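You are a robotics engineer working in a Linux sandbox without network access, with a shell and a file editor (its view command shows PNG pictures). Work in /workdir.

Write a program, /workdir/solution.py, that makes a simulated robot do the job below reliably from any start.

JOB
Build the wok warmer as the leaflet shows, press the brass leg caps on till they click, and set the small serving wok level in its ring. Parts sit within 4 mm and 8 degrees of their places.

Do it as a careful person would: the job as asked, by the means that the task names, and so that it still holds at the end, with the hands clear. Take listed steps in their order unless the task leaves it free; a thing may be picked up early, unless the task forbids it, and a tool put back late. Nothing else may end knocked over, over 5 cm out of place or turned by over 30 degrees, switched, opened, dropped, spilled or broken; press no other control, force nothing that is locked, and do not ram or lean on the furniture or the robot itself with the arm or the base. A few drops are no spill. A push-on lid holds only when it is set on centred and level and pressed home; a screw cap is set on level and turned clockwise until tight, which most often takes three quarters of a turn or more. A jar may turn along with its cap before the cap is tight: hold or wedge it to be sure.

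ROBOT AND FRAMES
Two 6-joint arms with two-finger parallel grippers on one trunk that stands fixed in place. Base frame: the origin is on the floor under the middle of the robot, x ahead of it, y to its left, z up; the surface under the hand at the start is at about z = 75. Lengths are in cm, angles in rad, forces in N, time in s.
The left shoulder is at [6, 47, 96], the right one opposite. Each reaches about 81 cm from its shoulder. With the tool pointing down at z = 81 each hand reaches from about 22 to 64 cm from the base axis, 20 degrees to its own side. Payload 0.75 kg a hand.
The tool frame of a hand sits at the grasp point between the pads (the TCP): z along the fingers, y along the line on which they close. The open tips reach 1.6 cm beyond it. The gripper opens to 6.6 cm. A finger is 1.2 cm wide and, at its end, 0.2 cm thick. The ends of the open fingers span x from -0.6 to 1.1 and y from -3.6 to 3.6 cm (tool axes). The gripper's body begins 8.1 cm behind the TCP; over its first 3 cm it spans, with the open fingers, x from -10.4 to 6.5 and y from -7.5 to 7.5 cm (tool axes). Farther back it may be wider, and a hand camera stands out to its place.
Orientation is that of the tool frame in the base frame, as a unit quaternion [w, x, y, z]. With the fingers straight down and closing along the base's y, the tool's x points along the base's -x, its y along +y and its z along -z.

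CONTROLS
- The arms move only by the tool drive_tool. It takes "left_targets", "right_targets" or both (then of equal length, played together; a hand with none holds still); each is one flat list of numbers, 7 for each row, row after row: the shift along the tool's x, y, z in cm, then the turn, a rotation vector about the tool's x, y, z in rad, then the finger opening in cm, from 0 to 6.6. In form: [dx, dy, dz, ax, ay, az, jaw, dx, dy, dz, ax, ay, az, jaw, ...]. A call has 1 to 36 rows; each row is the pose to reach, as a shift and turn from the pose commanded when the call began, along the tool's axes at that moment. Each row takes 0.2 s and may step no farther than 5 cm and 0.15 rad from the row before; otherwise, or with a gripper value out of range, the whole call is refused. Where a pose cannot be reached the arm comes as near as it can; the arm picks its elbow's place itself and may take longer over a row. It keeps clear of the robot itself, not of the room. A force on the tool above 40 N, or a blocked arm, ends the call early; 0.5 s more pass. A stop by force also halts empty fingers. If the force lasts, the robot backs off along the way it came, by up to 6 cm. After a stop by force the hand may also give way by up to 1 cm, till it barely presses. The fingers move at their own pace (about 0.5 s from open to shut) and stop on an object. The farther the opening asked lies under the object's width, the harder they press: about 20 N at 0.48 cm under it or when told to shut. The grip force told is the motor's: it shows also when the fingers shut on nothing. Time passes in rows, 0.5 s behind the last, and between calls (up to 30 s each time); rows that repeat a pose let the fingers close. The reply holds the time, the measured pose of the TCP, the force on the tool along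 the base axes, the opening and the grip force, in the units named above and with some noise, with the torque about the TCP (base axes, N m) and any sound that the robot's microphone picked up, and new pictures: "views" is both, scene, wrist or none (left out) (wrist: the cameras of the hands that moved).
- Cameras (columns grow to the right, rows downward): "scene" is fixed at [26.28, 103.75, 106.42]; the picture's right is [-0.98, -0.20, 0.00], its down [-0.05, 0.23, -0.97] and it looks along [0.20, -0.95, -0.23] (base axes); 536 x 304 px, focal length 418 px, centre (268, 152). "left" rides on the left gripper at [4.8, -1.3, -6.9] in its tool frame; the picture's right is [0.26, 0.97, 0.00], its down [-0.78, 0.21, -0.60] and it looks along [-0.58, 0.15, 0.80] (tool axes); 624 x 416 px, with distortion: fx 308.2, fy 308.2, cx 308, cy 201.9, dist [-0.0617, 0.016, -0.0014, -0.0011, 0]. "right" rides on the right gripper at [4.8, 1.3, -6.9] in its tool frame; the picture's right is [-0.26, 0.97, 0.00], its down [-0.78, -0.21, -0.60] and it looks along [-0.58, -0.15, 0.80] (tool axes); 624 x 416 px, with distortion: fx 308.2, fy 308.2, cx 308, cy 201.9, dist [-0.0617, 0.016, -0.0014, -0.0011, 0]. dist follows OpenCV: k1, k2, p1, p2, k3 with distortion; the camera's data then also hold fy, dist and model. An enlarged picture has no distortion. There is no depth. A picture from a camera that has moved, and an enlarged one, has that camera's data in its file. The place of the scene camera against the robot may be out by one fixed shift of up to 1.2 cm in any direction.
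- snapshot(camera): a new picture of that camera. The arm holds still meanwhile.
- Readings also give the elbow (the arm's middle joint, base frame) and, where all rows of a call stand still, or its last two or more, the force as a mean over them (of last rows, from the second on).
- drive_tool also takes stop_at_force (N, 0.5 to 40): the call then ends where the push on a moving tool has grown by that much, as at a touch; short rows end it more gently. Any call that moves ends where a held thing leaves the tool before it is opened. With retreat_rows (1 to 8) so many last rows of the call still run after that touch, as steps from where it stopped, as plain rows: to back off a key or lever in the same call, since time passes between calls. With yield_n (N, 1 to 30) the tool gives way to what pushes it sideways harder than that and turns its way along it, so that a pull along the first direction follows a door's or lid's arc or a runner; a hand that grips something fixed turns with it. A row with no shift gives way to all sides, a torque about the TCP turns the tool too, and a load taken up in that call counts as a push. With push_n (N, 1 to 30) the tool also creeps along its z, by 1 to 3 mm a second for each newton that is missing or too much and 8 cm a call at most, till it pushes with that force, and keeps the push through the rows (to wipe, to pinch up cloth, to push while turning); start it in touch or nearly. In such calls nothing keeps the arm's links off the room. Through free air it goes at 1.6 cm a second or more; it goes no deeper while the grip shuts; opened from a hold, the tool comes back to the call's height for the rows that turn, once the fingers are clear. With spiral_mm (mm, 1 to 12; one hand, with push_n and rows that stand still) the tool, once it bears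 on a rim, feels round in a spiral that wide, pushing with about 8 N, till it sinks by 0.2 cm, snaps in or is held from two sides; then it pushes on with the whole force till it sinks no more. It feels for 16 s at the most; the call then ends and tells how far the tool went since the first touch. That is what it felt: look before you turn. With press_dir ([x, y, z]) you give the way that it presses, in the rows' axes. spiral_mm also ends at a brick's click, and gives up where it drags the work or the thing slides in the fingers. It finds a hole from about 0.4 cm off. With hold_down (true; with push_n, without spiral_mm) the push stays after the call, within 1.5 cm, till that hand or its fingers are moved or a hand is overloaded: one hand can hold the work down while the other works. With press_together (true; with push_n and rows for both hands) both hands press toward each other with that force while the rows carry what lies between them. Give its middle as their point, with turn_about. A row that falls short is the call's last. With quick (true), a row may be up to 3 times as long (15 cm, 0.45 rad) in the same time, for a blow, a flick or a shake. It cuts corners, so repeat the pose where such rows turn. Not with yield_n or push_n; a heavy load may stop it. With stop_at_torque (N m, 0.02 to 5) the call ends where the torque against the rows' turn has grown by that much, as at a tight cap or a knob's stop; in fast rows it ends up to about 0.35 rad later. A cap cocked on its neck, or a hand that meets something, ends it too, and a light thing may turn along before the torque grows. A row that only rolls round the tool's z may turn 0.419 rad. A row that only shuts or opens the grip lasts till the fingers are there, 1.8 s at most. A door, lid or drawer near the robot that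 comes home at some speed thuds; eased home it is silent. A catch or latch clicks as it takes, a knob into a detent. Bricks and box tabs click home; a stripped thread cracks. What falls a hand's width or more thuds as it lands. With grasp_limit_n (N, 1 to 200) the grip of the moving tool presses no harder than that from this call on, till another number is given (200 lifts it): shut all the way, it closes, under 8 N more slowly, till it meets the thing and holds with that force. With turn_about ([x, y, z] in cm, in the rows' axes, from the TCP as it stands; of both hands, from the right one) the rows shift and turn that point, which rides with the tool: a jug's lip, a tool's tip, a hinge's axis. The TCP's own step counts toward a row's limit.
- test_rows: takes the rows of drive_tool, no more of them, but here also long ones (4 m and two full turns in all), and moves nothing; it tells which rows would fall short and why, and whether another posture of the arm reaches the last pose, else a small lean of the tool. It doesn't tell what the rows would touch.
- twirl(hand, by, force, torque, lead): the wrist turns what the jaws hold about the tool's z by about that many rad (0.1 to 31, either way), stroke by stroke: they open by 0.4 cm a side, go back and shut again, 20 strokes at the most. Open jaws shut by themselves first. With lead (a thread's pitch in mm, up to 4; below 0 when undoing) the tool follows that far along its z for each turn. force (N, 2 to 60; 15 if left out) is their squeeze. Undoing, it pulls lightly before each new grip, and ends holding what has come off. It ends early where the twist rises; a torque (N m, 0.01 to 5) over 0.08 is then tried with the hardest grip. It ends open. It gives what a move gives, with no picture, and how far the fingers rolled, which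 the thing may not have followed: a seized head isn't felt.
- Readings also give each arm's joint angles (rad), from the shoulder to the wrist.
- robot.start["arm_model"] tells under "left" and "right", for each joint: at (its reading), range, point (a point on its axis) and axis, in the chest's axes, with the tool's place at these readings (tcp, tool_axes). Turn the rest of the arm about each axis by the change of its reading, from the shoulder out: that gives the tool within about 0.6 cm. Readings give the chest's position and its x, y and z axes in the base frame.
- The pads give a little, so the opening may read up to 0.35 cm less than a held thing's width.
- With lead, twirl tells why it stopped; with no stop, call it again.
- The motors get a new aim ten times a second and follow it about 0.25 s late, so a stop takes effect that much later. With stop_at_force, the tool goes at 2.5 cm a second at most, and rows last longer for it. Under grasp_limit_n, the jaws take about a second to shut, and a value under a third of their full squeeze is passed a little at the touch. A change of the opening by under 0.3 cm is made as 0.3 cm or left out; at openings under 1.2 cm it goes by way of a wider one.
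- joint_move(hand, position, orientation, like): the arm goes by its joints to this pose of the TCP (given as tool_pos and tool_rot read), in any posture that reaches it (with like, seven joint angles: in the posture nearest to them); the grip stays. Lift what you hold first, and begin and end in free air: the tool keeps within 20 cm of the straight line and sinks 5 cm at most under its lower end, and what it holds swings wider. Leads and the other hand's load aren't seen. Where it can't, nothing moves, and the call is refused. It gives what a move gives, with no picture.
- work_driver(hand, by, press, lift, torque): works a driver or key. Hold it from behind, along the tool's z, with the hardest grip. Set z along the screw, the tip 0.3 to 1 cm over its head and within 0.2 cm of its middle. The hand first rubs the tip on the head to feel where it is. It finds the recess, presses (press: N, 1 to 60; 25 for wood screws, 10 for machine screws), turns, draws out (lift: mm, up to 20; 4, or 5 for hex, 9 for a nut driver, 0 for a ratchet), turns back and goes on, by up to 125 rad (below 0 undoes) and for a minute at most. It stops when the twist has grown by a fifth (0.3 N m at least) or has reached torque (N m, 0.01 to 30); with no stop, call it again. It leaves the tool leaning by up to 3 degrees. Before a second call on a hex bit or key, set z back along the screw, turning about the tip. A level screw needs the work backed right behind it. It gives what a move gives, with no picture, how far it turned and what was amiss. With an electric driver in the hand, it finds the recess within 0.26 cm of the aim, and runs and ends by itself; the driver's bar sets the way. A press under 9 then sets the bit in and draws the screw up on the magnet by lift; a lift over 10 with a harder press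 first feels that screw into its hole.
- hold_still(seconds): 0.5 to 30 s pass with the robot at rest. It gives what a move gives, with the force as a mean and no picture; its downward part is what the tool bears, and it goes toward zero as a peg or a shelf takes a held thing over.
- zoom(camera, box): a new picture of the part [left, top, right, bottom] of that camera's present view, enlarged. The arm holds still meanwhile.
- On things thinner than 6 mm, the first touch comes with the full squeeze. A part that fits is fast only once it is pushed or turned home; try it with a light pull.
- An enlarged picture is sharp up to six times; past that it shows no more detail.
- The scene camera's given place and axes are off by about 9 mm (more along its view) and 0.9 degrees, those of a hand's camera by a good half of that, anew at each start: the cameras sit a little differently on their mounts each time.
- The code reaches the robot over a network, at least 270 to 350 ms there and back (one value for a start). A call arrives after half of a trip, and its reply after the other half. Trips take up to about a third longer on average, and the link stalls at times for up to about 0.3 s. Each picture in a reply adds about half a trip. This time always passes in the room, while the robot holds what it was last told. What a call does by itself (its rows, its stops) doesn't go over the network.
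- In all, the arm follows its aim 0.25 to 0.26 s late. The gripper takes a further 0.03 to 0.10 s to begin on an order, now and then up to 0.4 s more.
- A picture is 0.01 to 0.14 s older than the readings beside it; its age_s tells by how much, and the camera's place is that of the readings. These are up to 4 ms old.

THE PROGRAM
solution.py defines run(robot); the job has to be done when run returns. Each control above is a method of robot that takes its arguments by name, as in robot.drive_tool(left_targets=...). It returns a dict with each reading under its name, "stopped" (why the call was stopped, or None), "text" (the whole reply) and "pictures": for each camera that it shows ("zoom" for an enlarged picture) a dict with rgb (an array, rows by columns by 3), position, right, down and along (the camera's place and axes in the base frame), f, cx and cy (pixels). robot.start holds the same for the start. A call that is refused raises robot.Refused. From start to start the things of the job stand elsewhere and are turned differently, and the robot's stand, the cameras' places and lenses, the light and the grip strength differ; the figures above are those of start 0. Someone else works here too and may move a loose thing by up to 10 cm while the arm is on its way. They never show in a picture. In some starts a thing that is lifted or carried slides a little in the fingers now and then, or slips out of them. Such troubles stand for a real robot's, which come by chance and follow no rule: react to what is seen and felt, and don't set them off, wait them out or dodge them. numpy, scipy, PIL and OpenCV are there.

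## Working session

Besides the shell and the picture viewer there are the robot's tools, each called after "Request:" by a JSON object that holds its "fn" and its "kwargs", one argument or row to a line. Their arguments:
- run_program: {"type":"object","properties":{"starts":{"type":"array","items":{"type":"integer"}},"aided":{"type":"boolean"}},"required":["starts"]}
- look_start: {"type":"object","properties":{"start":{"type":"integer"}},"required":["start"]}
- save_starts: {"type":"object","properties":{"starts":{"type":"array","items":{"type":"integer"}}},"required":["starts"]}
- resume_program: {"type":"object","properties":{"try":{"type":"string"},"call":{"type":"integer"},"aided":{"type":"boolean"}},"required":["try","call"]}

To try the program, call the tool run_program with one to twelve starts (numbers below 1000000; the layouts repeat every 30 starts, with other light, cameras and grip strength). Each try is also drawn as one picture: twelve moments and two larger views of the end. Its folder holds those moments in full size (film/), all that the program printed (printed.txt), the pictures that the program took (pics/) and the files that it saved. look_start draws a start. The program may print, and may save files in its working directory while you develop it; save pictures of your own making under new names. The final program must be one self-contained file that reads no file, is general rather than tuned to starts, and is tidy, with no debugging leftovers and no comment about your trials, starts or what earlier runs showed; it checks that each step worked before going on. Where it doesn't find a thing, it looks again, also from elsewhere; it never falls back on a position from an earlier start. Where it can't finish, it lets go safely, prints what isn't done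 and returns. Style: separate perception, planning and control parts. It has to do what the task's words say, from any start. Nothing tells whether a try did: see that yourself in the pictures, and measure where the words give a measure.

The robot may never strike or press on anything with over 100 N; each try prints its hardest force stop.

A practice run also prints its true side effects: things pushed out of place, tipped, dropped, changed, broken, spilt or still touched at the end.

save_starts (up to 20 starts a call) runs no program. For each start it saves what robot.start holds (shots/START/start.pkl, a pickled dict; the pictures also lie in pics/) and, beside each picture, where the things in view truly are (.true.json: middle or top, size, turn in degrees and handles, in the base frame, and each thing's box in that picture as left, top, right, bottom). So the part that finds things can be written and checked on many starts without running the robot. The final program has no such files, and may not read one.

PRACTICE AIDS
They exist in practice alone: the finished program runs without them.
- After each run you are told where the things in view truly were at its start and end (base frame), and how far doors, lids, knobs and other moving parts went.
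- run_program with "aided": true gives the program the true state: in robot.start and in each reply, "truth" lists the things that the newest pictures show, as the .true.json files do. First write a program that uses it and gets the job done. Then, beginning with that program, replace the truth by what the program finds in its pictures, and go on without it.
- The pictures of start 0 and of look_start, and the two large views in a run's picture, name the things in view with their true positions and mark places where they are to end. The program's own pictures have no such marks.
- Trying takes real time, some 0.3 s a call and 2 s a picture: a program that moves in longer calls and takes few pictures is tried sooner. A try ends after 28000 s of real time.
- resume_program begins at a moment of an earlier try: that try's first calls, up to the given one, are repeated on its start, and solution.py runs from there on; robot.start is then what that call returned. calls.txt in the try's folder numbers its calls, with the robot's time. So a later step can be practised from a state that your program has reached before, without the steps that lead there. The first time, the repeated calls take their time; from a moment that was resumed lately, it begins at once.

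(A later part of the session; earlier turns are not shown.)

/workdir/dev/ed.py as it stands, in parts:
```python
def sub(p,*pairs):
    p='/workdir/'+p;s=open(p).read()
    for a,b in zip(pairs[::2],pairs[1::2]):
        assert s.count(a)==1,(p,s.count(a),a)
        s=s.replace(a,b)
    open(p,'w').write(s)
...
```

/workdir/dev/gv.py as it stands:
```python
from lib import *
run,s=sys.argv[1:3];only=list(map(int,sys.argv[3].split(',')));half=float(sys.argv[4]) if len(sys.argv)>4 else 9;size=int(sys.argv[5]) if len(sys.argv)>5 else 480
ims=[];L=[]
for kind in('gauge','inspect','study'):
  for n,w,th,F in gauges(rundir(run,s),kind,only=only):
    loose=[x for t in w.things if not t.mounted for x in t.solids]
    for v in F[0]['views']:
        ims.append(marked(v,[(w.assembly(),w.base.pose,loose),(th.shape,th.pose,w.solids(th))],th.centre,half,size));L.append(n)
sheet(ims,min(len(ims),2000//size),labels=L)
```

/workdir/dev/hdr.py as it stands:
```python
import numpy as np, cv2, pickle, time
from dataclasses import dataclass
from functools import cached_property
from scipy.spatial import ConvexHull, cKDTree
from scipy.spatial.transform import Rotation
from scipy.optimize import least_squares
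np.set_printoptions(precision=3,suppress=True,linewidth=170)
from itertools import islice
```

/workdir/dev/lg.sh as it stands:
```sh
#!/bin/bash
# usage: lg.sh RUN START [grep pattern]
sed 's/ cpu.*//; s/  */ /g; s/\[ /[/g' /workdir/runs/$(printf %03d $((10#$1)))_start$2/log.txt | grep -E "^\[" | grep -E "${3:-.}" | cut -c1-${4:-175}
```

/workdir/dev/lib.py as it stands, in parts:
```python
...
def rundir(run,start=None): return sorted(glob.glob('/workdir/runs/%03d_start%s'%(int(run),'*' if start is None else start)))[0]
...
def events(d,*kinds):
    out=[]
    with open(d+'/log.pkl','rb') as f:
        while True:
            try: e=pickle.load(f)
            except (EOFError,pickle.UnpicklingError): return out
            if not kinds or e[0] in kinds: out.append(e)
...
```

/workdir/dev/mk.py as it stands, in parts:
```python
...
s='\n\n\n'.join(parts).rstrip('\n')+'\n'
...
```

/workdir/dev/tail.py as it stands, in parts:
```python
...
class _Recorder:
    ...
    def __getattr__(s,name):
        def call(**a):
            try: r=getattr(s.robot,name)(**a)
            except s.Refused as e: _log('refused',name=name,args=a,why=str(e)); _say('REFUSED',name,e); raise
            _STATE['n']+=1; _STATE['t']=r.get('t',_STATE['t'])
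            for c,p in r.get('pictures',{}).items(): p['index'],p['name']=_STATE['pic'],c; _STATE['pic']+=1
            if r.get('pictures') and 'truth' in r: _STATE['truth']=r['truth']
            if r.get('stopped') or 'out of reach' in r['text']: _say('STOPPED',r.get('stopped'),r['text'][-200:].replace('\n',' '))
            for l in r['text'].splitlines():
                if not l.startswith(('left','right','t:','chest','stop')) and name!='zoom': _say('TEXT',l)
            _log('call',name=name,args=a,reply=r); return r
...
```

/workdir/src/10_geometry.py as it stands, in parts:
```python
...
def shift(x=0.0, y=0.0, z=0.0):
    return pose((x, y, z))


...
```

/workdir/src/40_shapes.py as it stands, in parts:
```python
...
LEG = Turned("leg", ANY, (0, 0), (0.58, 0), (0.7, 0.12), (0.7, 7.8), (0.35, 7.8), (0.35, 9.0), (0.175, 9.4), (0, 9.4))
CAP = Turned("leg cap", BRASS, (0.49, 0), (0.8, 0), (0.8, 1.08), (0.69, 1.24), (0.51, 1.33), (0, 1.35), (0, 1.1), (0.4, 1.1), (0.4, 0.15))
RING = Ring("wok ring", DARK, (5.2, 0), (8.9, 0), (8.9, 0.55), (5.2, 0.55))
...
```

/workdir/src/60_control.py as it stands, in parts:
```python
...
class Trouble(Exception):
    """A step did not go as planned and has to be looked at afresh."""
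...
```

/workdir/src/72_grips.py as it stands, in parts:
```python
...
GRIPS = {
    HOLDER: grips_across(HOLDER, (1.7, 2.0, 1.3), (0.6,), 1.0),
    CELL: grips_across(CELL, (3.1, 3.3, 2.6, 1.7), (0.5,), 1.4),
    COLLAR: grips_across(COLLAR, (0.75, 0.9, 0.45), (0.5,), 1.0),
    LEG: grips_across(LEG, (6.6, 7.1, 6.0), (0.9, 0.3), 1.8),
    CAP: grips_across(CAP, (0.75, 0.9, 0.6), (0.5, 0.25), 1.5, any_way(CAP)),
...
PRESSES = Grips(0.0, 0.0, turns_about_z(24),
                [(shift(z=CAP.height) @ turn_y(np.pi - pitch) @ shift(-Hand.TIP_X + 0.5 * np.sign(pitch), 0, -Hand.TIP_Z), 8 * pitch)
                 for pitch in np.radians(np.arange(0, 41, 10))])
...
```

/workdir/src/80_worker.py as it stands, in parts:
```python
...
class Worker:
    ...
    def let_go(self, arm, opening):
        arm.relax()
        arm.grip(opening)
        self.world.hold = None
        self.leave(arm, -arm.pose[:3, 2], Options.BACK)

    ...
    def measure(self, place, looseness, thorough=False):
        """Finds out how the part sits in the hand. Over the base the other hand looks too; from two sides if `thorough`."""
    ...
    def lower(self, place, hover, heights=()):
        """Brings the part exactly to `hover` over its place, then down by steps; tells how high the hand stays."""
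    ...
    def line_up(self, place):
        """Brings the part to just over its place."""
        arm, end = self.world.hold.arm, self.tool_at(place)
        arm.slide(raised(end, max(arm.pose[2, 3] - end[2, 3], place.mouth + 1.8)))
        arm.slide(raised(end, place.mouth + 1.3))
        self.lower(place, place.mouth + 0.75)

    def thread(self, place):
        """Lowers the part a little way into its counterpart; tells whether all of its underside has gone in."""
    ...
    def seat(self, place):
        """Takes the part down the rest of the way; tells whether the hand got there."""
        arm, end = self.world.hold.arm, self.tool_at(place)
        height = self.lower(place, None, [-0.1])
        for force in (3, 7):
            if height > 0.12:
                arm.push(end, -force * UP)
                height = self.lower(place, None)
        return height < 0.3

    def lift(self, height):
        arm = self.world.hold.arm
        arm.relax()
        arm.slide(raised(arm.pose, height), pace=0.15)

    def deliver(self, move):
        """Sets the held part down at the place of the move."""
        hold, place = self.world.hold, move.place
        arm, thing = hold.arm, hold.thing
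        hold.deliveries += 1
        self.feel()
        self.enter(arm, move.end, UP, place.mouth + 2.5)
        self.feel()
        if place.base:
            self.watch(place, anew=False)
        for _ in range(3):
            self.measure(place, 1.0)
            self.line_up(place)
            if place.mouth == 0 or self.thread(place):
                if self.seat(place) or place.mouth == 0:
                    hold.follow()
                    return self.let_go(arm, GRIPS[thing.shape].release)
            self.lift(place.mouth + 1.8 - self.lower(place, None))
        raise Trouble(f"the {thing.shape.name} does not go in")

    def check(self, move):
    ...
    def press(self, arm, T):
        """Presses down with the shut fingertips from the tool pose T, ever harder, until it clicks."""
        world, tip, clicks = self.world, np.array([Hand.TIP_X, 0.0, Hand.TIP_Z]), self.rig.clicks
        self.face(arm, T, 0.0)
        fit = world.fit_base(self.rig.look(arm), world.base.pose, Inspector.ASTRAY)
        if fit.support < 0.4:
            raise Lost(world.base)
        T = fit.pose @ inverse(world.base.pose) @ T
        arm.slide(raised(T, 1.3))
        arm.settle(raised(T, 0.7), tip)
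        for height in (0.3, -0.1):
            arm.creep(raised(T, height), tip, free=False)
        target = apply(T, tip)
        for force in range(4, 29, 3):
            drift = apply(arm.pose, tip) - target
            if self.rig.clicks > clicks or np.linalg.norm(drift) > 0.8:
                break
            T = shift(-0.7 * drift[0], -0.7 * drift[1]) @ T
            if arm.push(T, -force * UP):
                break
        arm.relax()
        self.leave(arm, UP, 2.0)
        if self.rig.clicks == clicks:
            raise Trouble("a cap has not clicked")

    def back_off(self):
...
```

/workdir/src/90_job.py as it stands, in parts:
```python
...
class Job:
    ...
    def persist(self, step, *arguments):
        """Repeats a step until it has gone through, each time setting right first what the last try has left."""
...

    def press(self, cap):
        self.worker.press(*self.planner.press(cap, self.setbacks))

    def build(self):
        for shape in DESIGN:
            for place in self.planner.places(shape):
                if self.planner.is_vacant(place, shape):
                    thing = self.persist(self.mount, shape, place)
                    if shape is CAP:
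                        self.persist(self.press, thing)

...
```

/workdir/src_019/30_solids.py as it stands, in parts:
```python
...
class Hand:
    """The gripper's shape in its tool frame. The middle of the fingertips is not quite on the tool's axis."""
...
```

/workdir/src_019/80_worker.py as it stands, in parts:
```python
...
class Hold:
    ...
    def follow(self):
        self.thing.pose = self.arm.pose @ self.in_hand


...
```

View /workdir/m.png

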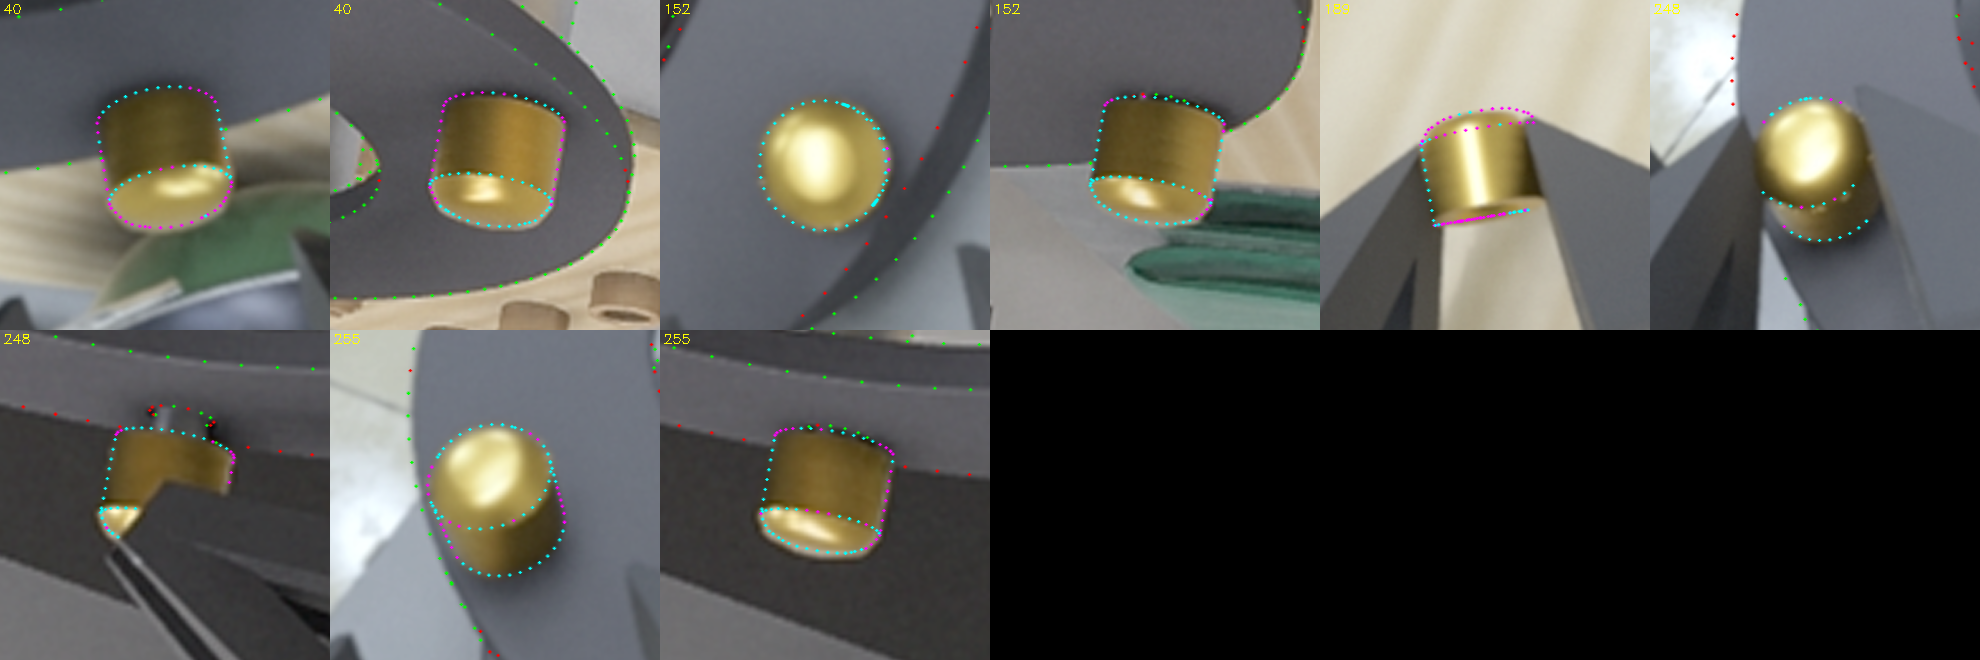

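```bash
cd /workdir/runs/022_start3; ls -l --time-style=full-iso pics/*.png | awk '{print substr($7,1,8),$9}' | sed 's/pics\///' | awk 'NR%6==1' | tr '\n' ';'; echo; ls -l --time-style=full-iso | awk '{print substr($7,1,8),$9}' | tr '\n' ';'; nproc; uptime; ps aux --sort=-%cpu | head -5 | cut -c1-150
```

```text
00:00:00 1001_right.png;00:00:00 1053_right.png;00:00:00 773_right.png;00:00:00 793_left.png;00:00:00 831_zoom.png;00:00:00 864_zoom.png;00:00:00 895_right.png;00:00:00 942_right.png;00:00:00 967_right.png;00:00:00 994_right.png;
 ;00:00:00 calls.txt;14:39:01 film;00:00:00 film.png;14:37:59 log.pkl;14:37:59 log.txt;14:37:09 pics;14:37:59 printed.txt;14:20:59 solution.py;14:21:01 state_0.pkl;14:27:52 state_110.pkl;14:30:43 state_173.pkl;14:33:07 state_216.pkl;14:24:32 state_55.pkl;2
 14:40:26 up  6:04,  0 users,  load average: 0.04, 0.03, 0.01
USER       PID %CPU %MEM    VSZ   RSS TTY      STAT START   TIME COMMAND
root         1  0.3  0.3  66248 13812 ?        S<Ll 08:36   1:09 /process_api --firecracker-init --addr 0.0.0.0:2024 --max-ws-buffer-size 32768 --bloc
root      2646  0.2  0.0      0     0 ?        I    09:55   0:46 [kdamond.0]
root       444  0.0  0.0   5544  1092 ?        Sl   08:36   0:03 line_io_tools/binary_backend --uid 1000 --gid 1000 --startup-timeout 60 --env {"AWS_C
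```

```bash
cd /workdir/dev; cat > _e.py <<'EOF'
from ed import *
sub('src/72_grips.py','shift(-Hand.TIP_X + 0.5 * np.sign(pitch), 0, -Hand.TIP_Z)','shift(-Hand.TIP_X - 0.45 * np.sign(pitch), 0, -Hand.TIP_Z)')
sub('src/40_shapes.py','(0.8, 1.08), (0.69, 1.24), (0.51, 1.33), (0, 1.35)','(0.8, 1.09), (0.69, 1.26), (0.5, 1.36), (0, 1.39)')
sub('src/80_worker.py',
'''        height = self.lower(place, None, [-0.1])
''','''        if self.world.hold.thing.shape is CAP and place.base:
            return self.lower(place, None, [0.3]) < 0.7
        height = self.lower(place, None, [-0.1])
''',
'''        """Takes the part down the rest of the way; tells whether the hand got there."""''',
'''        """Takes the part down the rest of the way; tells whether the hand got there. A cap slides down its pin by itself."""''',
'''        for _ in range(3):
            self.measure(place, 1.0)
            self.line_up(place)
            if place.mouth == 0 or self.thread(place):
                if self.seat(place) or place.mouth == 0:
                    hold.follow()
                    return self.let_go(arm, GRIPS[thing.shape].release)
            self.lift(place.mouth + 1.8 - self.lower(place, None))
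        raise Trouble(f"the {thing.shape.name} does not go in")
''','''        if place.mouth:
            self.insert(place)
        else:
            self.line_up(place)
            self.lower(place, None, [0.3, -0.1])
        hold.follow()
        self.let_go(arm, GRIPS[thing.shape].release)
''','''    def deliver(''','''    def insert(self, place):
        for _ in range(3):
            self.measure(place, 1.0)
            self.line_up(place)
            if self.thread(place) and self.seat(place):
                return
            self.lift(place.mouth + 1.8 - self.lower(place, None))
        raise Trouble(f"the {self.world.hold.thing.shape.name} does not go in")

    def deliver(''',
'''        if self.rig.clicks == clicks:
            raise Trouble("a cap has not clicked")
''','')
sub('src/90_job.py','''    def press(self, cap):
        self.worker.press(*self.planner.press(cap, self.setbacks))
''','''    def press(self, cap, clicks):
        self.worker.press(*self.planner.press(cap, self.setbacks))
        if self.rig.clicks == clicks:
            raise Trouble("a cap has not clicked")
''','''                    thing = self.persist(self.mount, shape, place)
''','''                    clicks = self.rig.clicks
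                    thing = self.persist(self.mount, shape, place)
''','self.persist(self.press, thing)','self.persist(self.press, thing, clicks)')
sub('dev/tail.py','''            try: r=getattr(s.robot,name)(**a)
''','''            w0=time.time()
            try: r=getattr(s.robot,name)(**a); r['wall']=time.time()-w0
''')
EOF
python _e.py; cd ..; python dev/mk.py t3.py "Job.TRIES=3" "_RESUME='/workdir/runs/022_start3/state_216.pkl'"
```

```text
2599 lines
```

Request:
{"fn": "resume_program", "kwargs": {
  "try": "022_start3",
  "call": 903
}}

```text
start 3: the program ran to its end; ended at 1849 s after 94 calls; force stops 0; side effects: none; picture: runs/023_start3/film.png
truly, at the start (base frame, cm): iron warmer base middle [47.1, 6.2, 76.1], turned -92.0 degrees; burner holder middle [38.1, -8.9, 77.2], turned -173.0 degrees; blue fuel cell middle [43.7, -20.9, 77.6], turned -89.0 degrees; brass flame collar middle [43.0, -31.3, 76.5], turned -31.0 degrees; green wind plate middle [54.1, -13.7, 78.7], turned 1.0 degrees; green wind plate middle [54.2, -20.7, 78.7], turned 1.0 degrees; green wind plate middle [54.4, -27.7, 78.7], turned 1.0 degrees; warmer leg middle [63.1, -17.5, 80.6], turned -89.0 degrees; warmer leg middle [63.3, -23.5, 80.6], turned -89.0 degrees; warmer leg middle [63.4, -29.5, 80.6], turned -89.0 degrees; black wok ring middle [36.8, 33.5, 77.4], turned -87.0 degrees; small serving wok middle [57.3, 34.4, 79.0], turned -87.0 degrees; brass leg cap middle [53.7, -30.5, 76.6], turned 4.0 degrees; warmer parts board middle [49.2, -20.8, 76.0], turned -89.0 degrees; folded work t-shirt middle [48.2, -52.9, 77.9], turned -89.0 degrees; folded work t-shirt middle [48.7, -52.3, 76.0], turned -91.0 degrees
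truly, at the end (base frame, cm): iron warmer base middle [37.7, 6.0, 76.1], turned -79.0 degrees; burner holder middle [37.7, 6.0, 77.3], turned 154.0 degrees; blue fuel cell middle [37.7, 6.0, 78.0], turned -62.0 degrees; brass flame collar middle [37.7, 6.1, 79.4], turned -21.0 degrees; green wind plate middle [36.6, 11.7, 78.8], turned 10.0 degrees; green wind plate middle [43.4, 7.1, 78.8], turned 101.0 degrees; green wind plate middle [38.7, 0.2, 78.8], turned 11.0 degrees; warmer leg middle [42.2, 12.4, 80.7], turned -48.0 degrees; warmer leg middle [33.3, -0.5, 80.7], turned -51.0 degrees; warmer leg middle [44.1, 1.6, 80.7], turned -48.0 degrees; warmer leg middle [31.3, 10.3, 80.7], turned -17.0 degrees; black wok ring middle [37.7, 6.0, 84.1], turned -169.0 degrees; small serving wok middle [37.6, 6.0, 86.6], turned -81.0 degrees; brass leg cap middle [44.1, 1.6, 85.1], turned -122.0 degrees; brass leg cap middle [33.3, -0.5, 85.1], turned 77.0 degrees; serving wok board middle [46.8, 33.9, 76.0], turned -87.0 degrees
done 17 cpu 8
```

```bash
cd /workdir; dev/lg.sh 023 3 . 170 | sed 's/ |.*//' | grep -v "push -[47]\.0"; cd dev; python - <<'EOF'
from lib import *
E=events(rundir(23,3),'call');A=[];b=[];t=None
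for k,n,e in E:
    r=e['reply'];dt=r.get('t',t or 0)-(t or r.get('t',0));t=r.get('t',t)
    A.append([1,dt,len(r.get('pictures',{}))]);b.append(r['wall'])
print(np.linalg.lstsq(np.array(A),np.array(b),rcond=None)[0],np.sum(A,0),sum(b))
EOF
```

```text
[0 0s] STATE leg cap
[0 0s] TAKE leg cap right xyz [42.36 -22.39 76.52] tilt 85.7 yaw -149.2 pitch 36/50 cost 6.0 to xyz [33.71 -0.37 84.32] tilt 0.3 yaw -79.8
[3 1680s] inspect 0.87 moved [-0.05 -0.06 -0.01 -0.69 -0.4 -0.08] xyz [42.31 -22.45 76.51] tilt 86.5 yaw -149.3
[10 1691s] clasp width 1.45 off [0.04 -0.03 -0. -0.04 -0.19 0.05]
[16 1705s] gauge 0.76 moved [0.06 -0.15 -0.07 -1.16 -0.34 -0.83] off place [-0.01 -0.18 3.2 -1.45 -0.33 0. ]
[24 1721s] gauge 0.68 moved [-0.02 0.02 0.01 0.5 0.36 0.35] off place [-0.03 0.02 1.52 0.47 0.52 0. ]
[28 1728s] lower hand off [-0.09 -0.06 0.58 0.53 0.61 0. ]
[30 1729s] gauge 0.67 moved [0.03 -0.01 -0.01 -0.05 0.03 0.01] off place [-0.05 -0.05 0.57 0.48 0.63 0. ]
[30 1729s] thread True
[31 1732s] seat True hand off [-0.17 -0.06 0.27 0.18 0.71 -0. ] force [-2.9 -2.5 1.9]
[36 1738s] gauge 0.72 moved [0.1 -0. -0.17 -0.03 -1.26 -0.22] off place [-0.08 -0.07 0.1 0.15 -0.56 -0. ]
[36 1738s] PRESS left pitch 0
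[50 1768s] push -10.0 tip [33.94 -0.24 85.88] force [-4.9 7.5 9.1]
[51 1770s] TEXT heard: snap
[51 1770s] push -13.0 tip [33.85 -0.25 85.75] force [1.7 -2.6 16.8]
[53 1772s] STATE wok
[53 1772s] TAKE wok left xyz [58.06 34.29 75.29] tilt 0.2 yaw 90.9 pitch 27/28 cost 1.8 to xyz [38.16 6.02 82.93] tilt 0.3 yaw -79.8
[56 1778s] inspect 0.68 moved [-0.17 -0.02 -0.06 0.26 -0.05 3.43] xyz [57.89 34.27 75.23] tilt 0.1 yaw 94.3
[63 1790s] clasp width 0.38 off [0.11 0.05 0.08 0.36 -0.06 -0.39]
[69 1804s] gauge 0.40 0.50 0.47 moved [-0.44 -0.25 -0.82 -4.02 2.43 1.89] off place [-0.59 -0.23 2.73 -2.94 1.73 1.43]
[78 1816s] gauge 0.47 0.47 0.47 moved [-0.02 0.07 0.02 0.13 0.21 0.23] off place [-0.03 0.26 2.1 0.8 -0.08 0.37]
[84 1827s] lower hand off [-0.01 0.01 1.02 0.19 -0.01 -0.06]
[86 1828s] gauge 0.49 0.49 0.45 moved [0.03 -0.05 -0.04 0.27 0.29 -0.41] off place [0.02 -0.03 0.97 0.47 0.28 -0.47]
[86 1828s] thread True
[87 1831s] seat True hand off [-0.02 0.02 0.1 0.12 -0.02 0.14] force [-0.7 2.8 -0.4]
[92 1837s] gauge 0.53 0.54 0.48 moved [-0.29 -0.05 -0.3 -1.08 1.7 1.86] off place [-0.31 -0.02 -0.2 -0.96 1.68 1.99]
[0.524 1.172 0.923] [ 94.  169.9  21. ] 267.77664041519165
```

```bash
cd /workdir/dev; python - <<'EOF'
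from lib import *
for kind,n,e in events(rundir(22,3),'call')[:60]:
    w=[t for t in e['reply'].get('truth',[]) if t['name']=='small serving wok']
    if w: print(w);break
EOF
python gv.py 23 3 56,78,92 13 660 && echo ok
```

```text
[{'name': 'small serving wok', 'centre': [57.3, 34.4, 79.0], 'size': [22.6, 16.7, 6.3], 'yaw': -87.0, 'tilt': 0, 'foot_top_z': [75.9, 82.1]}]
ok
```

```bash
cd /workdir; wc -l src/*; ls runs | tail -20; ls dev
```

```text
    10 src/00_header.py
   154 src/10_geometry.py
   115 src/20_kinematics.py
   123 src/30_solids.py
   247 src/40_shapes.py
   186 src/50_vision.py
    37 src/52_search.py
   148 src/55_calibration.py
   177 src/60_control.py
   243 src/70_world.py
   103 src/72_grips.py
   192 src/74_planner.py
   188 src/75_scout.py
   136 src/76_inspector.py
   256 src/80_worker.py
   120 src/90_job.py
  2435 total
016_start18
016_start2
016_start26
016_start27
016_start28
017_start1
017_start11
017_start21
017_start28
018_start21
018_start28
018_start3
018_start4
019_start21
019_start28
019_start3
020_start3
021_start3
022_start3
023_start3
_e.py
_t.py
_u.py
a.txt
a2.py
a3.py
a4.py
a5.py
a6.py
a7.py
a8.py
a9.py
b.txt
c1.py
cal19.py
cal_006_start19.pkl
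cap1.py
cap2.py
carve.npy
carve.py
ct2.py
ctl1.py
data.py
e1.py
e2.py
e3.py
e4.py
e5.py
e6.py
ed.py
exp_base.py
g1.py
g2.py
g3.py
gam.py
gv.py
h1.py
hdr.py
kin0.py
layouts.py
lg.sh
lib.py
mask_left.png
mask_right.png
mk.py
mk.sh
pairs.py
pl1.py
pl2.py
plot.py
q1.py
q2.py
q3.py
q4.py
q5.py
q6.py
q7.py
reach.py
rect8.py
s1.py
shape_cap.pkl
shape_collar.pkl
shape_holder.pkl
shape_leg.pkl
shape_plate.pkl
sheet.py
sv.py
sv_a.txt
sv_b.txt
sw1.py
sw2.py
sw3.py
t1.py
t2.py
t3.py
tail.py
tr.py
tune.py
tune2.py
tune3.py
v1.py
v2.py
v3.py
v4.py
v5.py
v6.py
v7.py
vis0.py
world_0.pkl
world_1.pkl
world_11.pkl
world_18.pkl
world_2.pkl
world_21.pkl
world_25.pkl
world_26.pkl
world_27.pkl
world_28.pkl
world_6.pkl
world_9.pkl
```

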